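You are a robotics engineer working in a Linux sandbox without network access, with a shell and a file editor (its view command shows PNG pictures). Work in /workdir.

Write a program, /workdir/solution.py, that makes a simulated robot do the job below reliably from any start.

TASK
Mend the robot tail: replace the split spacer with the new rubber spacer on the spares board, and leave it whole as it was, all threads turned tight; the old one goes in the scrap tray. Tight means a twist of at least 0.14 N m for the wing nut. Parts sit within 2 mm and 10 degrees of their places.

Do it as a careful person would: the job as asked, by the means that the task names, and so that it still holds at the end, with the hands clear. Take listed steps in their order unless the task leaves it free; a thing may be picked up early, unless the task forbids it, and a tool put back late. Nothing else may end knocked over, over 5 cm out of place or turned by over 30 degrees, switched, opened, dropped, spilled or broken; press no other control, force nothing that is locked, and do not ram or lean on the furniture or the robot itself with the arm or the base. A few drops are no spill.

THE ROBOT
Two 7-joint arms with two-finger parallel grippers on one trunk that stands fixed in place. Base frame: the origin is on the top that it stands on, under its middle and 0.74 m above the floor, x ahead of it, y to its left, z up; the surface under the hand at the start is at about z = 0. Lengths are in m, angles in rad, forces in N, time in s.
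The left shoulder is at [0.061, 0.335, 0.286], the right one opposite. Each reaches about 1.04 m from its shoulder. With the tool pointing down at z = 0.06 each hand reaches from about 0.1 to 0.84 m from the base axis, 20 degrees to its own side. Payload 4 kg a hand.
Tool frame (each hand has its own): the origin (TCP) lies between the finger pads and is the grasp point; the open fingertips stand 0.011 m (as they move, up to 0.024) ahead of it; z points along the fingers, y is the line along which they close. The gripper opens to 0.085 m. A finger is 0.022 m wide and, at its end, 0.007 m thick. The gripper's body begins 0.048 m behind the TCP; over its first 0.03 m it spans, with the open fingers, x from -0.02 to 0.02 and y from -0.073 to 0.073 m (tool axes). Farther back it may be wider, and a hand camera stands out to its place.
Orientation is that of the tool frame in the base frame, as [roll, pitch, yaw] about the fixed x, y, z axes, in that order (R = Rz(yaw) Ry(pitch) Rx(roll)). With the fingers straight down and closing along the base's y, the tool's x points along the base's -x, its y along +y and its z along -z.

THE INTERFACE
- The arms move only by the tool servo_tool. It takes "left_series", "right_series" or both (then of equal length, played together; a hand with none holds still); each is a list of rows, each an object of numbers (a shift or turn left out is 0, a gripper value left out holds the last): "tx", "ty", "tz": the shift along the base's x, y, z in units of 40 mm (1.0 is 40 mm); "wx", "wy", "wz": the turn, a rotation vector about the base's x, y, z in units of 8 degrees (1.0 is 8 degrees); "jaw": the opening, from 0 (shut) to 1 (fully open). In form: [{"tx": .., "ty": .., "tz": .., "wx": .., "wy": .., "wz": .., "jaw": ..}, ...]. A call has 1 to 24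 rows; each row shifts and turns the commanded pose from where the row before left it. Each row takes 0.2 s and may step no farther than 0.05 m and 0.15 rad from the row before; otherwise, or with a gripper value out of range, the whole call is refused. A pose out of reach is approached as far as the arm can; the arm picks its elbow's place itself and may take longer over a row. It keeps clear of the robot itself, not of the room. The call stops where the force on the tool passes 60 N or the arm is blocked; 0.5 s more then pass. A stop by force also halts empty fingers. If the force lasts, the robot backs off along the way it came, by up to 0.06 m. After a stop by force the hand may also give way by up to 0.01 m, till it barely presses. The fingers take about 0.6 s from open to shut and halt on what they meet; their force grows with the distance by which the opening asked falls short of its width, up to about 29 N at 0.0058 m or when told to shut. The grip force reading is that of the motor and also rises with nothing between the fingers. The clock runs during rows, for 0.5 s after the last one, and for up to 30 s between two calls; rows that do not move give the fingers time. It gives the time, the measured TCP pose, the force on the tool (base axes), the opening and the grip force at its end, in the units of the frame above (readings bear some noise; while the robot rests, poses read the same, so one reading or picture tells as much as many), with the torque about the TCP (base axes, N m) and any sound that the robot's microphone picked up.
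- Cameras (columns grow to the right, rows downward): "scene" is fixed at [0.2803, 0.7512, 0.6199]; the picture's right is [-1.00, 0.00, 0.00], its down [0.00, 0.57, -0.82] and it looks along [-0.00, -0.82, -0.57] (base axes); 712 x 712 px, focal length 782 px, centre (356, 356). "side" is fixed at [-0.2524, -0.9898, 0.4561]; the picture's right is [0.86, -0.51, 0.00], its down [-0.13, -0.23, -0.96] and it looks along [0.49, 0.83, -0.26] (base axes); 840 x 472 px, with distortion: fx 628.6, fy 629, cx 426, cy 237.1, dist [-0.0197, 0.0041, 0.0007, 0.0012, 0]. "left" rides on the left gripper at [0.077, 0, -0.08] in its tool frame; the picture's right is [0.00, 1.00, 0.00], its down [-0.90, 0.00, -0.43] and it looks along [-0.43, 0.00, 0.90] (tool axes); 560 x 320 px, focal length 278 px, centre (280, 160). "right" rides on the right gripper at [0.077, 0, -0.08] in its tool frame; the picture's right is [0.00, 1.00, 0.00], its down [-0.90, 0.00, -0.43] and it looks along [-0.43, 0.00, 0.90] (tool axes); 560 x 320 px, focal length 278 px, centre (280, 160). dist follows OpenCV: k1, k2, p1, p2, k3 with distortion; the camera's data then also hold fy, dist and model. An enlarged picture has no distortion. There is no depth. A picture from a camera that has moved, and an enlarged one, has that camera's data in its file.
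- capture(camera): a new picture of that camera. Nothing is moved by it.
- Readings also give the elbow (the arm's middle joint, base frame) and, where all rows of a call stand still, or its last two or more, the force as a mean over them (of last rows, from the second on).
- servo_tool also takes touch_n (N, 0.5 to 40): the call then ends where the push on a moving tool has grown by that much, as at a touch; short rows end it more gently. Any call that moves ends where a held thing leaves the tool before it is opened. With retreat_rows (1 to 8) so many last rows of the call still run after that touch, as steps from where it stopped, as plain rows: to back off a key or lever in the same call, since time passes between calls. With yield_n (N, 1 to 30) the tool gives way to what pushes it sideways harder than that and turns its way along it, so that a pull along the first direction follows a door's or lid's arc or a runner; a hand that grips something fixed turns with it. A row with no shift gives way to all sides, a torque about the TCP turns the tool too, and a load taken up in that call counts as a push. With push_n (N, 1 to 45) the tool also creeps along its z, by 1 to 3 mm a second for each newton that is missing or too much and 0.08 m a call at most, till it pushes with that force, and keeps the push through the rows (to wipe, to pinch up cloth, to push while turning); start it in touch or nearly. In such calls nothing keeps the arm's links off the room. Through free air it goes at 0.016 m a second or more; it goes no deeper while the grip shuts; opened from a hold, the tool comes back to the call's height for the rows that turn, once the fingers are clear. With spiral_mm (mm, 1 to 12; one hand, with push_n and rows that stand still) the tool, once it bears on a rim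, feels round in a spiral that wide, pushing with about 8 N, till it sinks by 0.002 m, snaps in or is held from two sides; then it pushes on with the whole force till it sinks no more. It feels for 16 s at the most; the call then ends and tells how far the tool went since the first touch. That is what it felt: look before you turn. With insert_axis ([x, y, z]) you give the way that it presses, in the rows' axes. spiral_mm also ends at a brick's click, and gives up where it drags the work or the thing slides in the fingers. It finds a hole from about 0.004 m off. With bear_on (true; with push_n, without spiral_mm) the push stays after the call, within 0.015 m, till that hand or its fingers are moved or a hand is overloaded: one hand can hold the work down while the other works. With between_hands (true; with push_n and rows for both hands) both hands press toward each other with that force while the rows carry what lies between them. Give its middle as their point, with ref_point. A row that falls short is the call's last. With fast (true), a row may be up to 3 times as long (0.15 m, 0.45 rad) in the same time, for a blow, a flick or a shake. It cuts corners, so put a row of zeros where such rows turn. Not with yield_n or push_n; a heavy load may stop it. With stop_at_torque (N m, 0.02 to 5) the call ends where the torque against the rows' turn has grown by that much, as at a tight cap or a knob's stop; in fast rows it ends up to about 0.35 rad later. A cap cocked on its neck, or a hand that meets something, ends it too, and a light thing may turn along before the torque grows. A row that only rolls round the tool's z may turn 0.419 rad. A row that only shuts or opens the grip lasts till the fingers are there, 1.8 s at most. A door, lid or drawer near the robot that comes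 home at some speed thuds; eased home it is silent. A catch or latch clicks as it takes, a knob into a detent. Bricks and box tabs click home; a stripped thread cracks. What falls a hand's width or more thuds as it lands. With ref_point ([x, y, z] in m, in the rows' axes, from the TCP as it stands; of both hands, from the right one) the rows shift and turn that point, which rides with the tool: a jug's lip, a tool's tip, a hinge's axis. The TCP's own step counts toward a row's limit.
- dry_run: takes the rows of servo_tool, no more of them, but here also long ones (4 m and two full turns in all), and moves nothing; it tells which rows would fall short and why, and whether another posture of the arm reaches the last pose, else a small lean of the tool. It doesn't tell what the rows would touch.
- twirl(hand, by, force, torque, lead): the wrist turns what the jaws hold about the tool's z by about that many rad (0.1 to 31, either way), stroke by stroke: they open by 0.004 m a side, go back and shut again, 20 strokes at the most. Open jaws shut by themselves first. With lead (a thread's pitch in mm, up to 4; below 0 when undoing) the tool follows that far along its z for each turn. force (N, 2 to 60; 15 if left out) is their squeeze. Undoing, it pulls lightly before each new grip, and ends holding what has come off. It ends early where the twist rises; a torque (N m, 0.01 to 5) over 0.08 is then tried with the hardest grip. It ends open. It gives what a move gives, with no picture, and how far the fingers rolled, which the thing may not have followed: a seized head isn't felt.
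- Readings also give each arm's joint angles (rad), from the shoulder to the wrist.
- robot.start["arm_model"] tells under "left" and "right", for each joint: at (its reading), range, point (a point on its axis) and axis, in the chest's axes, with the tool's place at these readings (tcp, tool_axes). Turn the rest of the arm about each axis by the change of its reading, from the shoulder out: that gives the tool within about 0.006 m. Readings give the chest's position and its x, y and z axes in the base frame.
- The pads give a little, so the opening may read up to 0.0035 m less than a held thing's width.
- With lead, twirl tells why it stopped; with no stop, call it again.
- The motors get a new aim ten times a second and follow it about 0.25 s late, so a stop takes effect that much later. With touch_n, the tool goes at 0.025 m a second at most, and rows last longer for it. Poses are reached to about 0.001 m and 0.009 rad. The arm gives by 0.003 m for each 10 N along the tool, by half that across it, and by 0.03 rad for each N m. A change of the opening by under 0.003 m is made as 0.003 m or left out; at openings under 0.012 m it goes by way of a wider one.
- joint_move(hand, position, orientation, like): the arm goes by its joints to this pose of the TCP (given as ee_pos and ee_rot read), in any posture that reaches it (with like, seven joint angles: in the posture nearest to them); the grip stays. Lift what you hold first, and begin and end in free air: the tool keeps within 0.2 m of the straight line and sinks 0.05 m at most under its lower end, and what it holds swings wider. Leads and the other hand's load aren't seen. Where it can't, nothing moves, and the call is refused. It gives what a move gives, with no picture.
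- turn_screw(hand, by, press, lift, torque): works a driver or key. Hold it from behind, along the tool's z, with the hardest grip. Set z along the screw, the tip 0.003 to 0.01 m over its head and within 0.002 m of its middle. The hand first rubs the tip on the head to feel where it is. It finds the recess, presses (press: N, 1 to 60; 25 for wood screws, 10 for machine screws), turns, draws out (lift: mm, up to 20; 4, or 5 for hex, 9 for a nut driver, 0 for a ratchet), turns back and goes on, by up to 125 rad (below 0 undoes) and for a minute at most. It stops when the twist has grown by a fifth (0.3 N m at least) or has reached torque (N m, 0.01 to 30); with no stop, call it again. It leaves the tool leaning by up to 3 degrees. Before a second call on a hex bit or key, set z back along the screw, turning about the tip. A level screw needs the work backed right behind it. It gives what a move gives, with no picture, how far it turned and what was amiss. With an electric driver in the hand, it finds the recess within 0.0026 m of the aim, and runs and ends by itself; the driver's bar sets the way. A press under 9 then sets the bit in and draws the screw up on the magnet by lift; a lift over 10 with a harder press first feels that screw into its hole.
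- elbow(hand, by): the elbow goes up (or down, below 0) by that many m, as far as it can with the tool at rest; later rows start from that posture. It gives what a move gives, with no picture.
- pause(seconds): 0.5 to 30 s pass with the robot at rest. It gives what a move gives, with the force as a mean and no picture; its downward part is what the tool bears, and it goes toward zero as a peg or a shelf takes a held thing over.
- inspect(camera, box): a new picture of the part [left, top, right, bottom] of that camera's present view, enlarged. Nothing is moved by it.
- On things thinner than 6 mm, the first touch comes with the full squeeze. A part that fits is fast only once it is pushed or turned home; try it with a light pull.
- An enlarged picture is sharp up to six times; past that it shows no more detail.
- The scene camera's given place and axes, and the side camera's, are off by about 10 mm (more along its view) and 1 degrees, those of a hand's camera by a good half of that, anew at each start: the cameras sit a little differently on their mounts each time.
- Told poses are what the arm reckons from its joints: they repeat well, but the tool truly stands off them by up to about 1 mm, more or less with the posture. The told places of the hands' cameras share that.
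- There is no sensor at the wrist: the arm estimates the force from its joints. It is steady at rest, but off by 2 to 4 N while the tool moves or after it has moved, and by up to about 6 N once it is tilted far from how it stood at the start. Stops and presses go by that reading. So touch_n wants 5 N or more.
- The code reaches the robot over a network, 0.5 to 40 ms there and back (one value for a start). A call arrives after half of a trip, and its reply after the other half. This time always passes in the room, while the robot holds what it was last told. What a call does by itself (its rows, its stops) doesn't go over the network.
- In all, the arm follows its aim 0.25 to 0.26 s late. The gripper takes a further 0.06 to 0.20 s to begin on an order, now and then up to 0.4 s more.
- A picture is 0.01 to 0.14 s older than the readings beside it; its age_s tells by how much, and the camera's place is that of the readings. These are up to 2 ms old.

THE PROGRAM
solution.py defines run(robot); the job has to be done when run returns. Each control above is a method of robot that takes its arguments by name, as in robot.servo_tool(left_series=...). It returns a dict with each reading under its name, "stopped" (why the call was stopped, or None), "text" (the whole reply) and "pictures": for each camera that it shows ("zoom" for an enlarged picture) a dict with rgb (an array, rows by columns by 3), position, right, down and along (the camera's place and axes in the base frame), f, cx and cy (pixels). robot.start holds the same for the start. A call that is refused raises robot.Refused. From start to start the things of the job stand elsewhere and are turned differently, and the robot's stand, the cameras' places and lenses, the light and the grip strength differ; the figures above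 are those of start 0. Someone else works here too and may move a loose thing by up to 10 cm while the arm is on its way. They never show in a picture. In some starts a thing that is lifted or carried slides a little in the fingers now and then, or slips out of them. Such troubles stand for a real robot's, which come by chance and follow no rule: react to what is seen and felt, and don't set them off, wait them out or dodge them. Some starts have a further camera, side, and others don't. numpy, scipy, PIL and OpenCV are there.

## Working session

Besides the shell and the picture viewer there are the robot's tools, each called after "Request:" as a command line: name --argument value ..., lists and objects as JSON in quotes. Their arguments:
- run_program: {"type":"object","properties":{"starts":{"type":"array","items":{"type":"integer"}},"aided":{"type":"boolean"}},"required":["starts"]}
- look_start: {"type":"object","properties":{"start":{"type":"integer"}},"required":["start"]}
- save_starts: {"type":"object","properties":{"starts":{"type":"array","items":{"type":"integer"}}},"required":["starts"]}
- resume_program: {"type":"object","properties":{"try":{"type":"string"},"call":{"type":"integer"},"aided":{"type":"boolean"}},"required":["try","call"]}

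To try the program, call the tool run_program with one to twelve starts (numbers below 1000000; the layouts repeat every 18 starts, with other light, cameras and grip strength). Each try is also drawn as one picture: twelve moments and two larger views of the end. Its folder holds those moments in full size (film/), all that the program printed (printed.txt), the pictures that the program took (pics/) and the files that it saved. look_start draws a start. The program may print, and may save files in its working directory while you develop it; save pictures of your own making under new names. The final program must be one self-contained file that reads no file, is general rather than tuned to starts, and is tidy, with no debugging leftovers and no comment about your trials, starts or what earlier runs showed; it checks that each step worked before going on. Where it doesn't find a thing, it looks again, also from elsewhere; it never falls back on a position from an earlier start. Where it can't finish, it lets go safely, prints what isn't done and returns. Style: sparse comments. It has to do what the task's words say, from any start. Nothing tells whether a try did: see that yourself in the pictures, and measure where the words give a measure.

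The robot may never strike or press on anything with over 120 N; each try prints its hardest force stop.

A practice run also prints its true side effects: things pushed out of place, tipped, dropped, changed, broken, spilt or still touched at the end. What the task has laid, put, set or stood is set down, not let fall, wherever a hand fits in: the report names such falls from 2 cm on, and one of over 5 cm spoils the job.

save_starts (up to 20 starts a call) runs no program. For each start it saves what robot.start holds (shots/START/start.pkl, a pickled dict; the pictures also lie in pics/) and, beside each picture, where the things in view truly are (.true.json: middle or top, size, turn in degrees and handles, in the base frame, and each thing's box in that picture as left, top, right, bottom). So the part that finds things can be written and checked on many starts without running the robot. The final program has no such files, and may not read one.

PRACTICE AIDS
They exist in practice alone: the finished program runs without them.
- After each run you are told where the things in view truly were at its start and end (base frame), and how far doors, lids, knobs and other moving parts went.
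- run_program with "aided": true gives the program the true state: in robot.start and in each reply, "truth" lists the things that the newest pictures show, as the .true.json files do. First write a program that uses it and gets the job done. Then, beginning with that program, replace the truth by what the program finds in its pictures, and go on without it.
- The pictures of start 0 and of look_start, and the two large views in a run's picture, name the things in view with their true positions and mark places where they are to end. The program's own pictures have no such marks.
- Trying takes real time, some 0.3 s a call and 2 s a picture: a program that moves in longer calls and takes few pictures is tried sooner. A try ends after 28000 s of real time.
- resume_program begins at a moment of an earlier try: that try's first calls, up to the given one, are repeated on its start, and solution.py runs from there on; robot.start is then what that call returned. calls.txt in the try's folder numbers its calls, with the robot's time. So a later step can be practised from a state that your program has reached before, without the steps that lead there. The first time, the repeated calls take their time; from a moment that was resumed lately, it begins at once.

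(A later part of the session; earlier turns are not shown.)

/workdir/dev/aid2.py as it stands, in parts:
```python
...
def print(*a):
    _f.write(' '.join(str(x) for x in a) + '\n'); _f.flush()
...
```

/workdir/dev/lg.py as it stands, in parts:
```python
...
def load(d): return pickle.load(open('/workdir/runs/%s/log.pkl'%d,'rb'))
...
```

```bash
cd /workdir; ls shots/1 shots/1/pics; python3 - <<'E'
import json,glob
for s in (1,5,13):
    f=sorted(glob.glob('/workdir/shots/%d/pics/*scene*.true.json'%s))[0]
    d=json.load(open(f))
    d=d if isinstance(d,list) else d.get('things',d)
    print(s)
    for t in d: print('  ',{k:v for k,v in t.items() if k not in('box',)})
E
```

```text
shots/1:
pics
start.pkl

shots/1/pics:
000_left.json
000_left.png
000_left.true.json
000_right.json
000_right.png
000_right.true.json
000_scene.json
000_scene.png
000_scene.true.json
000_side.json
000_side.png
000_side.true.json
1
   {'name': 'tail stand', 'centre': [0.211, -0.051, 0.088], 'size': [0.104, 0.104, 0.177], 'yaw': -71.0, 'tilt': 0, 'foot_top_z': [0.0, 0.177]}
   {'name': 'tail segment', 'centre': [0.213, -0.057, 0.036], 'size': [0.069, 0.056, 0.016], 'yaw': -71.0, 'tilt': 0, 'foot_top_z': [0.028, 0.044]}
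   {'name': 'rubber spacer', 'centre': [0.211, -0.051, 0.049], 'size': [0.033, 0.033, 0.01], 'yaw': -71.0, 'tilt': 0, 'foot_top_z': [0.044, 0.054]}
   {'name': 'tail segment', 'centre': [0.213, -0.057, 0.062], 'size': [0.063, 0.05, 0.016], 'yaw': -71.0, 'tilt': 0, 'foot_top_z': [0.054, 0.07]}
   {'name': 'rubber spacer', 'centre': [0.211, -0.051, 0.075], 'size': [0.033, 0.033, 0.01], 'yaw': -71.0, 'tilt': 0, 'foot_top_z': [0.07, 0.08]}
   {'name': 'tail segment', 'centre': [0.213, -0.057, 0.088], 'size': [0.057, 0.044, 0.016], 'yaw': -71.0, 'tilt': 0, 'foot_top_z': [0.08, 0.096]}
   {'name': 'rubber spacer', 'centre': [0.213, 0.305, 0.013], 'size': [0.033, 0.033, 0.01], 'yaw': -55.0, 'tilt': 0, 'foot_top_z': [0.008, 0.018]}
   {'name': 'tail segment', 'centre': [0.213, -0.057, 0.113], 'size': [0.051, 0.038, 0.016], 'yaw': -71.0, 'tilt': 0, 'foot_top_z': [0.105, 0.121]}
   {'name': 'rubber spacer', 'centre': [0.211, -0.051, 0.126], 'size': [0.033, 0.033, 0.01], 'yaw': -71.0, 'tilt': 0, 'foot_top_z': [0.121, 0.131]}
   {'name': 'tail segment', 'centre': [0.213, -0.058, 0.139], 'size': [0.045, 0.032, 0.016], 'yaw': -71.0, 'tilt': 0, 'foot_top_z': [0.131, 0.147]}
   {'name': 'wing nut', 'centre': [0.211, -0.051, 0.157], 'size': [0.034, 0.014, 0.015], 'yaw': -71.0, 'tilt': 0, 'foot_top_z': [0.149, 0.164]}
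   {'name': 'tail tip', 'centre': [0.211, -0.051, 0.184], 'size': [0.018, 0.018, 0.034], 'yaw': -71.0, 'tilt': 0, 'foot_top_z': [0.167, 0.201]}
   {'name': 'split spacer', 'centre': [0.211, -0.051, 0.101], 'size': [0.033, 0.033, 0.01], 'yaw': -71.0, 'tilt': 0, 'foot_top_z': [0.096, 0.106]}
   {'name': 'scrap tray', 'top': [0.234, -0.218, 0.004], 'size': [0.1, 0.08], 'yaw': -70.0}
   {'name': 'tail leaflet', 'centre': [0.451, 0.009, 0.133], 'size': [0.42, 0.193, 0.265], 'yaw': -85.0, 'tilt': 0, 'foot_top_z': [0.0, 0.265]}
   {'name': 'scrap tray', 'centre': [0.234, -0.218, 0.015], 'size': [0.11, 0.09, 0.03], 'yaw': -70.0, 'tilt': 0, 'foot_top_z': [0.0, 0.03]}
5
   {'name': 'tail stand', 'centre': [0.27, -0.021, 0.088], 'size': [0.104, 0.104, 0.177], 'yaw': -114.0, 'tilt': 0, 'foot_top_z': [0.0, 0.177]}
   {'name': 'tail segment', 'centre': [0.267, -0.027, 0.036], 'size': [0.069, 0.056, 0.016], 'yaw': -114.0, 'tilt': 0, 'foot_top_z': [0.028, 0.044]}
   {'name': 'rubber spacer', 'centre': [0.27, -0.021, 0.049], 'size': [0.033, 0.033, 0.01], 'yaw': -114.0, 'tilt': 0, 'foot_top_z': [0.044, 0.054]}
   {'name': 'tail segment', 'centre': [0.267, -0.027, 0.062], 'size': [0.063, 0.05, 0.016], 'yaw': -114.0, 'tilt': 0, 'foot_top_z': [0.054, 0.07]}
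   {'name': 'rubber spacer', 'centre': [0.27, -0.021, 0.075], 'size': [0.033, 0.033, 0.01], 'yaw': -114.0, 'tilt': 0, 'foot_top_z': [0.07, 0.08]}
   {'name': 'tail segment', 'centre': [0.267, -0.027, 0.088], 'size': [0.057, 0.044, 0.016], 'yaw': -114.0, 'tilt': 0, 'foot_top_z': [0.08, 0.096]}
   {'name': 'rubber spacer', 'centre': [0.337, 0.286, 0.013], 'size': [0.033, 0.033, 0.01], 'yaw': 116.0, 'tilt': 0, 'foot_top_z': [0.008, 0.018]}
   {'name': 'tail segment', 'centre': [0.267, -0.027, 0.113], 'size': [0.051, 0.038, 0.016], 'yaw': -114.0, 'tilt': 0, 'foot_top_z': [0.105, 0.121]}
   {'name': 'rubber spacer', 'centre': [0.27, -0.021, 0.126], 'size': [0.033, 0.033, 0.01], 'yaw': -114.0, 'tilt': 0, 'foot_top_z': [0.121, 0.131]}
   {'name': 'tail segment', 'centre': [0.268, -0.027, 0.139], 'size': [0.045, 0.032, 0.016], 'yaw': -114.0, 'tilt': 0, 'foot_top_z': [0.131, 0.147]}
   {'name': 'wing nut', 'centre': [0.27, -0.021, 0.157], 'size': [0.034, 0.014, 0.015], 'yaw': -114.0, 'tilt': 0, 'foot_top_z': [0.149, 0.164]}
   {'name': 'tail tip', 'centre': [0.27, -0.021, 0.184], 'size': [0.018, 0.018, 0.034], 'yaw': -114.0, 'tilt': 0, 'foot_top_z': [0.167, 0.201]}
   {'name': 'split spacer', 'centre': [0.27, -0.021, 0.101], 'size': [0.033, 0.033, 0.01], 'yaw': -114.0, 'tilt': 0, 'foot_top_z': [0.096, 0.106]}
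   {'name': 'scrap tray', 'top': [0.27, -0.215, 0.004], 'size': [0.1, 0.08], 'yaw': -97.0}
   {'name': 'tail leaflet', 'centre': [0.494, -0.015, 0.133], 'size': [0.42, 0.193, 0.265], 'yaw': -87.0, 'tilt': 0, 'foot_top_z': [0.0, 0.265]}
   {'name': 'spares board', 'centre': [0.296, 0.276, 0.004], 'size': [0.1, 0.1, 0.008], 'yaw': -73.0, 'tilt': 0, 'foot_top_z': [0.0, 0.008]}
13
   {'name': 'tail stand', 'centre': [0.263, -0.058, 0.088], 'size': [0.104, 0.104, 0.177], 'yaw': -125.0, 'tilt': 0, 'foot_top_z': [0.0, 0.177]}
   {'name': 'tail segment', 'centre': [0.259, -0.063, 0.036], 'size': [0.069, 0.056, 0.016], 'yaw': -125.0, 'tilt': 0, 'foot_top_z': [0.028, 0.044]}
   {'name': 'rubber spacer', 'centre': [0.263, -0.058, 0.049], 'size': [0.033, 0.033, 0.01], 'yaw': -125.0, 'tilt': 0, 'foot_top_z': [0.044, 0.054]}
   {'name': 'tail segment', 'centre': [0.259, -0.063, 0.062], 'size': [0.063, 0.05, 0.016], 'yaw': -125.0, 'tilt': 0, 'foot_top_z': [0.054, 0.07]}
   {'name': 'rubber spacer', 'centre': [0.263, -0.058, 0.075], 'size': [0.033, 0.033, 0.01], 'yaw': -125.0, 'tilt': 0, 'foot_top_z': [0.07, 0.08]}
   {'name': 'tail segment', 'centre': [0.259, -0.063, 0.088], 'size': [0.057, 0.044, 0.016], 'yaw': -125.0, 'tilt': 0, 'foot_top_z': [0.08, 0.096]}
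   {'name': 'rubber spacer', 'centre': [0.214, 0.171, 0.013], 'size': [0.033, 0.033, 0.01], 'yaw': -17.0, 'tilt': 0, 'foot_top_z': [0.008, 0.018]}
   {'name': 'tail segment', 'centre': [0.259, -0.063, 0.113], 'size': [0.051, 0.038, 0.016], 'yaw': -125.0, 'tilt': 0, 'foot_top_z': [0.105, 0.121]}
   {'name': 'rubber spacer', 'centre': [0.263, -0.058, 0.126], 'size': [0.033, 0.033, 0.01], 'yaw': -125.0, 'tilt': 0, 'foot_top_z': [0.121, 0.131]}
   {'name': 'tail segment', 'centre': [0.259, -0.064, 0.139], 'size': [0.045, 0.032, 0.016], 'yaw': -125.0, 'tilt': 0, 'foot_top_z': [0.131, 0.147]}
   {'name': 'wing nut', 'centre': [0.263, -0.058, 0.157], 'size': [0.034, 0.014, 0.015], 'yaw': -125.0, 'tilt': 0, 'foot_top_z': [0.149, 0.164]}
   {'name': 'tail tip', 'centre': [0.263, -0.058, 0.184], 'size': [0.018, 0.018, 0.034], 'yaw': -125.0, 'tilt': 0, 'foot_top_z': [0.167, 0.201]}
   {'name': 'split spacer', 'centre': [0.263, -0.058, 0.101], 'size': [0.033, 0.033, 0.01], 'yaw': -125.0, 'tilt': 0, 'foot_top_z': [0.096, 0.106]}
   {'name': 'tail leaflet', 'centre': [0.481, 0.012, 0.133], 'size': [0.42, 0.193, 0.265], 'yaw': -89.0, 'tilt': 0, 'foot_top_z': [0.0, 0.265]}
   {'name': 'scrap tray', 'centre': [0.211, -0.225, 0.015], 'size': [0.11, 0.09, 0.03], 'yaw': -105.0, 'tilt': 0, 'foot_top_z': [0.0, 0.03]}
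   {'name': 'spares board', 'centre': [0.237, 0.204, 0.004], 'size': [0.1, 0.1, 0.008], 'yaw': -64.0, 'tilt': 0, 'foot_top_z': [0.0, 0.008]}
```

View /workdir/start0/pics/000_scene.png

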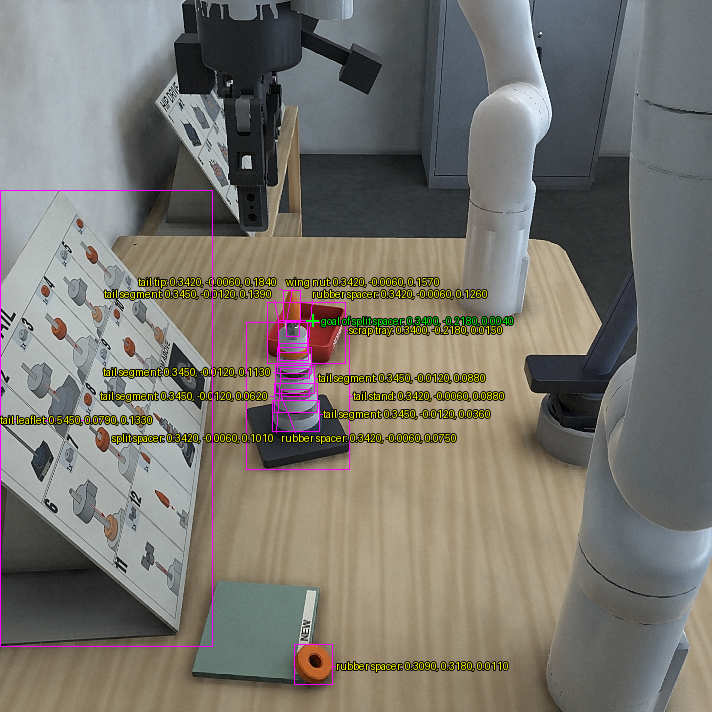

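```bash
cd /workdir; for s in 1 5 8 10 11 13 16; do echo == $s; awk '/nut placed/{f=1} f' runs/020_start$s/out.txt | grep -a -E "  lag|twist held|EXP" | awk '/lag/{printf "%.0f/%.0f/%s ", $3,$4,$5; next} {print}' | cut -c1-260; done
```

```text
== 1
-0/0/0.17 -0/0/0.08 0/0/0.03 0/0/0.11 0/-0/0.06 0/0/0.24 0/-0/0.1 -1/-0/0.21 -0/-0/0.14   786 twist held 0.18 -21.93
-2/-0/0.07 -3/-0/0.05 -2/-0/-0.05 -2/-0/0.1 -1/-0/0.11 -1/-0/0.21 -1/0/-0.03 -2/-0/-0.01 -2/-0/0.22 -1/-0/0.07 -1/-0/-0.03 -2/-0/0.01   814 twist held -0.01 -13.53
-1/-0/0.12 -4/0/0.21 -4/0/0.01 -3/0/0.21 -3/-0/0.07 -3/-0/-0.01 -2/0/0.07 -3/0/0.04 -3/-0/0.17 -3/0/0.1 -2/-0/0.06 -3/-0/0.22   841 twist held 0.01 -5.37
2/0/0.04 2/0/0.07 -1/0/-0.02 -0/0/0.15 -0/0/0.17 -0/-0/-0.01 -0/-0/0.21 0/-0/0.18 -0/-0/0.04 -0/-0/0.02 -0/-0/0.13 -1/-0/0.2   869 twist held 0.01 3.462
-1/-0/-0.01 -0/-0/0.06 -1/-0/-0.02 -2/-0/0.14 -1/-0/0.16 -1/-0/0.21 -1/-1/0.1 -1/-1/0 -0/-0/0.09 -1/-1/0.1 -0/-1/0.17 2/-1/0.28   894 twist held 0.13 15.32
7/-0/0.31   904 twist held 0.25 -170.5
  911 EXP tips 0.07 0.22 0.33 held 0.21 [115.7414,-72.0971]
  917 EXP tips 0.14 0.1 0.28 held 0.18 [115.7209,-72.1458]
  926 EXP hub 0.1 0.0139 0.0139 0.16 -0.03 held 0.07 0.08 [114.8017,-72.3127]
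  932 EXP hub 0.25 0.0139 0.0136 0.04 0.07 held -0.01 0 [114.3935,-72.1928]
  940 EXP hub 0.45 0.0139 0.0133 0.1 0.51 held 0.24 0.24 [111.4484,-72.2551]
  950 EXP hub 0.5 0.0139 0.0133 0.14 0.41 held 0.32 0.31 [106.4163,-72.3071]
== 5
-0/0/-0.1 -0/0/-0.05 -1/0/-0.1 -0/0/0.08 -0/0/0 -0/0/0.02 0/0/0.04 -1/0/0.11 -0/0/0.12 -0/0/0.12   800 twist held 0.13 23.96
0/-0/-0.07 0/-0/0.01 0/-0/-0.17 -0/-0/0.01 0/-0/-0.04 -0/-0/-0.05 0/-0/-0.09 0/0/-0.05 -0/0/-0.1 0/-0/-0.12 0/-0/-0.1 0/-0/0.14   827 twist held 0.11 32.34
0/0/0 1/-0/-0.04 1/0/0.03 0/-0/-0.16 0/0/-0.24 0/0/-0.15 -0/0/-0.02 0/0/-0.13 0/0/0.02 1/0/0.03 1/0/-0.05 0/-1/-0.14   852 twist held -0.13 40.92
-0/-0/-0.15 0/-0/-0.05 -0/-0/0.01 0/-0/-0.03 -0/0/-0.12 -0/0/-0.13 -0/0/-0.09 -0/0/0.11 -0/0/-0.06 -0/0/-0.03 1/0/-0.15 -0/0/-0.17   877 twist held -0.19 48.92
-2/-0/-0.11 -1/0/-0.06 -1/-0/-0.21 -1/0/-0.1 -2/-0/0.01 -2/0/-0.03 -2/0/0.15 -1/0/0.03 -1/-0/-0.11 -1/0/-0.03 -1/-2/0.18 1/-3/0.12   905 twist held 0.16 62.15
  915 EXP tips 0.07 -0.17 0.08 held 0.19 [125.7577,-118.05]
  923 EXP tips 0.14 -0.05 0.32 held 0.42 [123.5293,-119.2645]
  933 EXP hub 0.1 0.014 0.014 0.05 0.17 held 0.01 0.01 [120.0892,-119.2238]
  940 EXP hub 0.25 0.014 0.0137 -0.18 -0.24 held -0.07 -0.13 [120.7561,-119.2064]
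  949 EXP hub 0.45 0.014 0.0131 -0.14 0.24 held 0.36 0.36 [116.3528,-121.6176]
  959 EXP hub 0.5 0.014 0.0131 -0.1 0.37 held 0.48 0.47 [109.9605,-122.2789]
== 8
0/-0/-0.09 -0/0/0.06 -0/-0/-0.06 0/-0/0.02 0/-0/0.06 0/0/0.05 1/0/0.11 0/-0/0.08 1/-0/-0.08 1/-0/-0.04   775 twist held -0.04 8.331
-0/0/-0.09 -0/-0/-0.15 -0/-0/0.02 -0/0/-0.08 -1/0/-0.08 -1/0/0 -0/-0/-0.02 -0/0/-0.01 -0/0/0.01 -0/-0/0.01 -0/-0/0 -0/-0/-0.04   802 twist held 0.02 16.29
-1/0/0 -1/0/0.03 -1/-0/0.01 -1/-0/-0.04 -0/0/-0.07 -0/0/-0.05 -1/-0/0.03 -1/-0/0.03 -1/-0/0.11 -0/-0/0.01 0/-0/0.02 -0/-1/0.04   829 twist held 0.09 25.97
-1/-0/-0.03 -0/-0/0.08 -1/-0/0.21 -1/-0/0 -1/-0/0.01 -1/-0/-0.04 -1/-0/-0.07 -1/-0/-0.05 -1/-0/-0.08 -1/-0/-0.01 -0/-0/0.07 -0/-0/-0.07   856 twist held -0.02 34.42
0/0/-0.03 1/-0/-0.04 0/-0/0.04 -0/-0/0.08 0/-0/0.03 -0/-0/0.18 0/-0/0.06 0/-1/0.01 1/-1/0.08 1/-1/0.23 1/-1/0.26 5/-3/0.39   882 twist held 0.25 49.86
  894 EXP tips 0.07 0.01 0.1 held 0.13 [112.8974,-117.9701]
  901 EXP tips 0.14 0.02 -0.02 held 0.16 [109.5981,-120.2417]
  910 EXP hub 0.1 0.0141 0.0141 0.05 0.11 held 0.01 0.02 [108.7717,-120.2116]
  917 EXP hub 0.25 0.0141 0.0137 -0.03 0 held 0.07 0.05 [109.0054,-120.1339]
  927 EXP hub 0.45 0.0141 0.0132 -0.07 0.34 held 0.21 0.22 [105.3133,-121.6454]
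  935 CRASH Traceback (most recent call last):   File "solution.py", line 1371, in run     _run(_Spy(robot)); note('END')     ~~~~^^^^^^^^^^^^^   File "solution.py", line 1321, in run     Job(robot).mend()     ~~~~~~~~~~~~~~~^^   File "solution.py", line 1316,
== 10
-0/-0/-0.07 -0/-0/0.04 -0/-0/-0.1 0/-0/-0.11 0/-0/-0.16 0/-0/-0.01 0/-0/0.11 0/-0/-0.09 -1/-0/0.13   824 twist held 0 -66.34
-1/0/-0.05 -1/0/-0.05 -1/0/-0.05 -1/0/-0.06 -1/0/-0.12 -1/0/-0.23 -1/0/-0.01 -1/-0/0.06 -1/-0/-0.11 -1/0/0.04 -1/0/-0.12 -1/-0/-0.01   852 twist held -0.02 -58.12
-1/0/-0.13 -1/0/-0.09 -1/0/0.1 -1/0/-0.09 -1/0/-0.14 -1/0/-0.1 -1/0/-0.15 -1/-0/-0.11 -1/-0/-0.05 -1/-0/0.18 -1/0/-0.06 -1/-0/0.01   878 twist held 0.01 -49.09
0/-0/-0.02 -0/-0/-0.02 -1/-0/0.04 -1/-0/-0.13 -1/0/-0.19 -1/-0/0.07 -1/-0/-0.13 -1/-0/0.06 -1/-0/-0.11 -1/-0/-0.17 -1/-0/0.01 -1/-0/-0.09   904 twist held -0.01 -41.03
-2/0/-0.14 -3/0/0.07 -3/0/-0.05 -3/0/-0.11 -3/0/-0.18 -3/0/-0.08 -3/0/-0.13 -4/-0/-0.16 -3/0/0.17 -3/-0/0.06 -2/0/0.11 -1/-0/0.1   931 twist held 0.2 -30.76
10/-1/0.2   942 twist held 0.29 146.2
  950 EXP tips 0.07 0.08 0.28 held 0.3 [132.7416,-10.1459]
  956 EXP tips 0.14 0.06 0.22 held 0.26 [135.5871,-10.1714]
  965 CRASH Traceback (most recent call last):   File "solution.py", line 1371, in run     _run(_Spy(robot)); note('END')     ~~~~^^^^^^^^^^^^^   File "solution.py", line 1321, in run     Job(robot).mend()     ~~~~~~~~~~~~~~~^^   File "solution.py", line 1316,
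== 11
-1/-0/0.03 -2/-0/0.05 -1/0/0.07 -1/-0/-0.05 -1/-0/0.1 -1/-0/0.06 -1/0/0.03 -1/-0/0.04 -1/-0/0   847 twist held 0.03 24.63
-1/0/0.05 -0/0/0.03 -0/0/0.02 1/0/-0.06 -0/0/0.05 -0/0/0.15 -0/0/-0.11 0/0/0.07 0/0/0.03 -0/0/-0.01 0/0/0.02 1/-0/0.04   874 twist held 0.06 34.27
0/-0/-0.01 0/0/0.03 1/0/0.01 1/0/0 1/0/0.05 1/0/0.1 1/0/0.14 2/0/0.17 1/0/-0.09 1/0/0.01 1/0/0.02 2/0/0.11   900 twist held 0.1 42.52
1/0/0 1/0/-0.03 1/0/0.16 1/0/0.08 2/0/-0.01 1/0/0.01 1/0/0.04 2/0/-0.01 1/0/0.03 1/0/0.16 1/0/0.04 2/0/-0.08   927 twist held -0.07 50.65
1/0/0.06 1/0/0.13 1/0/-0.05 0/0/0.01 1/0/-0.06 2/0/0.08 1/0/-0.05 1/0/-0.01 2/0/0.01 2/0/0.12 1/0/0.08 2/0/0.16   952 twist held 0.09 59.12
10/-0/0.22   961 twist held 0.18 -125.6
  969 EXP tips 0.07 0.13 0.31 held 0.27 [134.919,-94.6083]
  976 EXP tips 0.14 0.06 0.12 held 0.1 [139.3329,-94.5784]
  984 EXP hub 0.1 0.014 0.014 0.07 0 held 0.05 0.05 [139.0029,-94.643]
  993 EXP hub 0.25 0.014 0.0135 0.12 0.03 held -0.01 0.01 [138.1608,-94.5488]
 1000 EXP hub 0.45 0.014 0.0132 -0.06 0.45 held 0.27 0.26 [136.2579,-94.5588]
 1010 CRASH Traceback (most recent call last):   File "solution.py", line 1371, in run     _run(_Spy(robot)); note('END')     ~~~~^^^^^^^^^^^^^   File "solution.py", line 1321, in run     Job(robot).mend()     ~~~~~~~~~~~~~~~^^   File "solution.py", line 1316,
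== 13
0/-0/0.23 0/-0/0.03 0/0/0.11 1/-0/0.04 1/-0/0.15 1/-0/0.08 1/-0/0.24 1/-0/0.11 1/-0/0.06   791 twist held -0.06 38.06
1/-0/0.02 1/-0/0.16 1/-0/0.01 0/-0/0.06 1/0/0.15 1/-0/-0.01 1/-0/0.11 0/-0/-0.01 1/0/0.11 1/-0/0.2 1/0/0.05 2/-0/0.02   819 twist held 0.03 46.6
-0/0/0.04 -0/0/0.06 -0/0/-0.02 -0/-0/0.03 -1/0/0.1 -1/-0/0.13 0/0/0.03 -0/0/0.19 -0/-0/-0.02 0/-0/0.1 -0/-0/0.22 -0/-0/0.09   846 twist held 0.11 54.1
-2/0/0.09 -1/-0/0.01 -1/0/0.05 -2/-0/0.13 -2/-0/0.02 -2/0/0.12 -2/0/0.08 -2/0/0.08 -2/0/0.11 -2/0/0.01 -2/-0/0.08 -1/0/0.13   872 twist held 0.02 62.18
-2/0/-0.01 -2/0/-0.02 -3/0/0.04 -2/0/0.02 -2/-0/0.12 -3/0/0.04 -3/0/-0.01 -3/-0/0.09 -2/0/0.17 -2/0/0.06 -2/-0/0.19 -1/-0/0.16   898 twist held 0.19 72.04
10/-0/0.14   910 twist held 0.21 -109.5
  917 EXP tips 0.07 0 0.2 held 0.17 [123.9427,-123.2353]
  925 EXP tips 0.14 0.01 0.23 held 0.19 [126.2507,-123.2001]
  935 CRASH Traceback (most recent call last):   File "solution.py", line 1371, in run     _run(_Spy(robot)); note('END')     ~~~~^^^^^^^^^^^^^   File "solution.py", line 1321, in run     Job(robot).mend()     ~~~~~~~~~~~~~~~^^   File "solution.py", line 1316,
== 16
0/0/0.16 -0/-0/0.02 0/-0/0.11 0/0/0.09 -0/-0/0.07 0/-0/0.1 0/-0/0.15 -0/-0/0.06 1/-0/0.1 0/-0/0.09   764 twist held -0.07 -21.09
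2/0/0.17 0/0/0.11 0/0/0 0/0/0 0/0/0.07 0/-0/0.03 0/0/-0.05 1/0/0.05 0/-0/0.08 0/-0/0.13 1/-0/0.16 1/-0/0.07   789 twist held 0.03 -12.1
0/0/0.04 1/0/0.13 0/0/-0.02 -0/-0/0.1 0/0/0.09 -0/-0/-0.07 0/0/0.02 -0/0/0.13 0/-0/0.03 -0/-0/0.03 -0/-0/0.21 1/-0/0.16   817 twist held 0.02 -3.809
-1/-0/0.03 -0/0/0.03 -0/-0/0.07 -0/-0/-0.03 -0/0/-0.04 -0/-0/0.07 -0/-0/0.16 -0/0/0.09 -1/0/-0.02 0/-0/0.07 0/-0/0 0/-0/0.05   842 twist held 0.01 4.213
-1/0/0.06 -0/0/0.1 0/0/0.04 -1/0/0.15 -1/0/0.13 -0/0/0.12 -1/-0/0.07 -0/0/0.14 -0/0/0.1 0/-0/0.19 2/-0/0.11 9/-0/0.25   869 twist held 0.14 21.82
  880 EXP tips 0.07 0.02 0.24 held 0.18 [126.4651,-74.5961]
  887 EXP tips 0.14 0.01 0.3 held 0.21 [127.3091,-74.6244]
  896 EXP hub 0.1 0.0141 0.0141 0 0.1 held 0 0 [126.6586,-74.4842]
  905 EXP hub 0.25 0.0141 0.0137 0.07 0.05 held -0.02 -0.03 [126.4116,-74.5042]
  913 EXP hub 0.45 0.0141 0.0132 0.09 0.54 held 0.37 0.37 [122.6937,-74.5425]
  923 EXP hub 0.5 0.0141 0.0132 0.18 0.43 held 0.34 0.34 [117.6641,-74.5499]
```

```bash
cd /workdir; for s in 1 5 8 10 11 13 14 16; do echo == $s; awk '/bring wing nut lay/{f=1} /bring top seg/{f=0} f' runs/020_start$s/out.txt | grep -a -E "stroke" | awk '{printf "%s ", $5}'; echo; awk '/bring wing nut lay/{f=1} /bring top seg/{f=0} f' runs/020_start$s/out.txt | grep -a -E "fit wing" | head -2| cut -c1-150; grep -a -E "fit wing" runs/020_start$s/out.txt | tail -3 | cut -c1-150; done
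```

```text
== 1
-0.02 -0.06 0.17 -0.07 -0.1 -0.04 -0.06 0 0.04 0.11 0 -0.04 0.05 
   66 fit wing nut True 0.677 0 [0.2108,-0.0515,0.1491] [1.1087,0.2826] -71.02 err [-0.1,-0.5,-0.8] yaw -71.0 tilt 0
  250 fit wing nut True 0.6286 0 [0.2106,-0.0512,0.1552] [0.5312,-0.4626] 35.91 err [0.7,-0.2,-0.7] yaw 36.0 tilt 0
  932 fit wing nut True 0.5524 0 [0.2106,-0.0516,0.1491] [-0.0032,-0.0016] 114.4 err [0.6,-0.6,1.2] yaw 114.0 tilt 0
  940 fit wing nut True 0.5358 0 [0.2105,-0.0516,0.1491] [0.0003,-0.0008] 111.4 err [0.5,-0.6,1.2] yaw 110.0 tilt 0
  950 fit wing nut True 0.5259 0 [0.2107,-0.0515,0.149] [-0.0004,-0.0005] 106.4 err [0.7,-0.5,1.1] yaw 105.0 tilt 0
== 5
-0.08 0 -0.1 -0.01 -0.1 -0.07 0.08 -0.15 0 -0.02 -0.05 -0.1 0 -0.01 
   69 fit wing nut True 0.6368 0 [0.2699,-0.0208,0.1486] [1.1252,0.0867] -113.9 err [0.0,0.2,-1.3] yaw -114.0 tilt 0
  258 fit wing nut True 0.6845 0 [0.27,-0.0207,0.1549] [0.294,-0.5293] -3.699 err [0.1,0.2,-1.0] yaw -4.0 tilt 0
  940 fit wing nut True 0.4931 0 [0.2692,-0.0224,0.1492] [-0.0011,-0.0003] 120.8 err [0.2,-0.4,1.3] yaw 120.0 tilt 0
  949 fit wing nut True 0.5496 0 [0.2702,-0.0213,0.1491] [-0.0035,-0.0007] 116.4 err [0.2,-0.3,1.2] yaw 116.0 tilt 0
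  959 fit wing nut True 0.5503 0 [0.2702,-0.0211,0.1491] [-0.0033,0.0004] 110 err [0.2,-1.1,1.2] yaw 110.0 tilt 0
== 8
-0.03 0.04 -0.02 -0.15 -0.02 0.11 0.01 -0.08 0.01 -0.04 -0.02 -0.14 -0.07 0.07 
   67 fit wing nut True 0.6603 0 [0.2125,-0.1387,0.1491] [0.9081,-0.2662] -113.2 err [-0.4,0.3,-0.8] yaw -113.0 tilt 0
  256 fit wing nut True 0.6471 0 [0.2126,-0.1383,0.1551] [-0.1538,-0.8635] -3.122 err [-0.5,0.6,-0.8] yaw -3.0 tilt 0
  917 fit wing nut True 0.5311 0 [0.2143,-0.1376,0.1489] [0.0001,0.001] 109 err [0.3,-0.6,1.0] yaw 109.0 tilt 0
  927 fit wing nut True 0.5719 0 [0.2135,-0.1386,0.1488] [-0.0023,0.0016] 105.3 err [-0.5,-0.6,0.9] yaw 105.0 tilt 0
  935 fit wing nut False 0.3142 0 [0.2145,-0.1386,0.1489] [-0.0,-0.0003] 101.3 err [3.5,0.4,1.0] yaw 98.0 tilt 0
== 10
-0.03 -0.09 -0.18 0.03 -0.03 -0.2 -0.07 0.02 -0.12 -0.03 -0.03 -0.29 -0.14 
   72 fit wing nut True 0.5908 0 [0.3581,-0.0446,0.1493] [0.079,-0.5192] -9.096 err [0.1,0.4,-0.6] yaw -9.0 tilt 0
  263 fit wing nut True 0.6734 0 [0.3581,-0.0448,0.1551] [0.9115,0.4398] 98.59 err [-0.8,0.3,-0.8] yaw 99.0 tilt 0
  950 fit wing nut True 0.5994 0 [0.3577,-0.0448,0.1485] [0.0033,0.0034] 132.7 err [-0.3,0.2,0.6] yaw 132.0 tilt 0
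  956 fit wing nut True 0.5765 0 [0.3579,-0.0449,0.1489] [0.0011,-0.001] 135.6 err [-0.1,0.1,1.0] yaw 132.0 tilt 0
  965 fit wing nut False 0.3334 0 [0.3574,-0.046,0.1489] [-0.0001,-0.0029] 135.5 err [-0.6,-1.0,1.0] yaw 132.0 tilt 0
== 11
0.04 0.01 0.05 -0.12 0.05 -0.15 0.1 0.02 -0.01 -0.07 -0.03 0.02 0.1 0 
   82 fit wing nut True 0.6555 0 [0.2918,0.1169,0.1491] [1.1771,0.0398] -93.23 err [-0.1,-0.1,-0.8] yaw -93.0 tilt 0
  272 fit wing nut True 0.6584 0 [0.2921,0.1168,0.1552] [0.1871,-0.715] 16.69 err [0.1,-0.3,-0.7] yaw 17.0 tilt 0
  993 fit wing nut True 0.3651 0 [0.2922,0.1177,0.1488] [0.0005,0.0007] 138.2 err [0.2,-0.3,0.9] yaw 136.0 tilt 0
 1000 fit wing nut True 0.4225 0 [0.2926,0.117,0.149] [-0.0003,-0.0012] 136.3 err [0.6,-1.0,1.1] yaw 134.0 tilt 0
 1010 fit wing nut False 0.2996 0 [0.2928,0.1165,0.149] [0.0008,0.0003] 146.1 err [0.8,-1.5,1.1] yaw 130.0 tilt 0
== 13
-0.05 0.04 -0.01 -0.03 0.11 0.03 -0.05 0.11 -0.05 0.02 -0.09 0.12 0.09 0 
   64 fit wing nut True 0.5958 0 [0.2621,-0.0577,0.149] [-0.1843,-0.0235] -124.8 err [-0.9,0.2,-0.9] yaw -125.0 tilt 0
  265 fit wing nut True 0.5546 0 [0.2627,-0.057,0.1551] [-0.3659,-0.2236] -16.38 err [-0.3,0.0,-0.8] yaw -16.0 tilt 0
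  917 fit wing nut True 0.462 0 [0.263,-0.0571,0.1487] [0.0029,0.0008] 123.9 err [-0.0,-0.1,0.8] yaw 124.0 tilt 0
  925 fit wing nut True 0.5022 0 [0.263,-0.0571,0.1489] [0.0008,-0.003] 126.3 err [0.0,-0.1,1.0] yaw 124.0 tilt 0
  935 fit wing nut False 0.2653 0 [0.2635,-0.057,0.1489] [0.0023,0.0011] 132 err [0.5,0.0,1.0] yaw 124.0 tilt 0
== 14
-0.12 0.01 -0.03 -0.01 -0.13 -0.23 -0.13 -0.15 -0.19 -0.14 -0.04 -0.23 -0.14 
   71 fit wing nut True 0.6368 0 [0.3549,0.0087,0.149] [-0.3101,0.3319] -152.1 err [0.9,0.7,-0.9] yaw -152.0 tilt 0
  252 fit wing nut True 0.5246 0 [0.3563,0.0084,0.1555] [-0.1199,0.2845] 136.5 err [1.3,0.5,-0.4] yaw -44.0 tilt 0
  824 fit wing nut True 0.443 0 [0.3559,0.0076,0.15] [0.0005,-0.0012] 58.65 err [0.9,0.6,0.1] yaw -133.0 tilt 0
  837 fit wing nut True 0.3714 0 [0.3557,0.0078,0.15] [0.0007,-0.0002] 57.05 err [0.7,0.8,0.1] yaw -160.0 tilt 0
  845 fit wing nut False 0.3168 0 [0.3555,0.0076,0.15] [-0.0004,0.0002] 54.31 err [0.5,0.6,0.1] yaw -173.0 tilt 0
== 16
0.01 0.02 -0.04 0.07 0.06 -0.05 -0.01 0.08 0.02 0.04 0.08 0.03 0.03 
   69 fit wing nut True 0.6984 0 [0.2826,-0.0947,0.1491] [1.1394,0.6108] -74.34 err [-0.3,-0.6,-0.8] yaw -74.0 tilt 0
  251 fit wing nut True 0.6848 0 [0.2825,-0.0942,0.1553] [0.5547,-0.2913] 34.47 err [-0.5,-0.2,-0.6] yaw 35.0 tilt 0
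  905 fit wing nut True 0.5069 0 [0.2831,-0.0947,0.1488] [-0.0011,-0.0005] 126.4 err [0.1,-0.7,0.9] yaw 126.0 tilt 0
  913 fit wing nut True 0.5972 0 [0.283,-0.0949,0.149] [-0.0022,-0.0016] 122.7 err [0.0,-0.9,1.1] yaw 123.0 tilt 0
  923 fit wing nut True 0.505 0 [0.2829,-0.095,0.1489] [0.0013,-0.0012] 117.7 err [-0.1,-1.0,1.0] yaw 116.0 tilt 0
```

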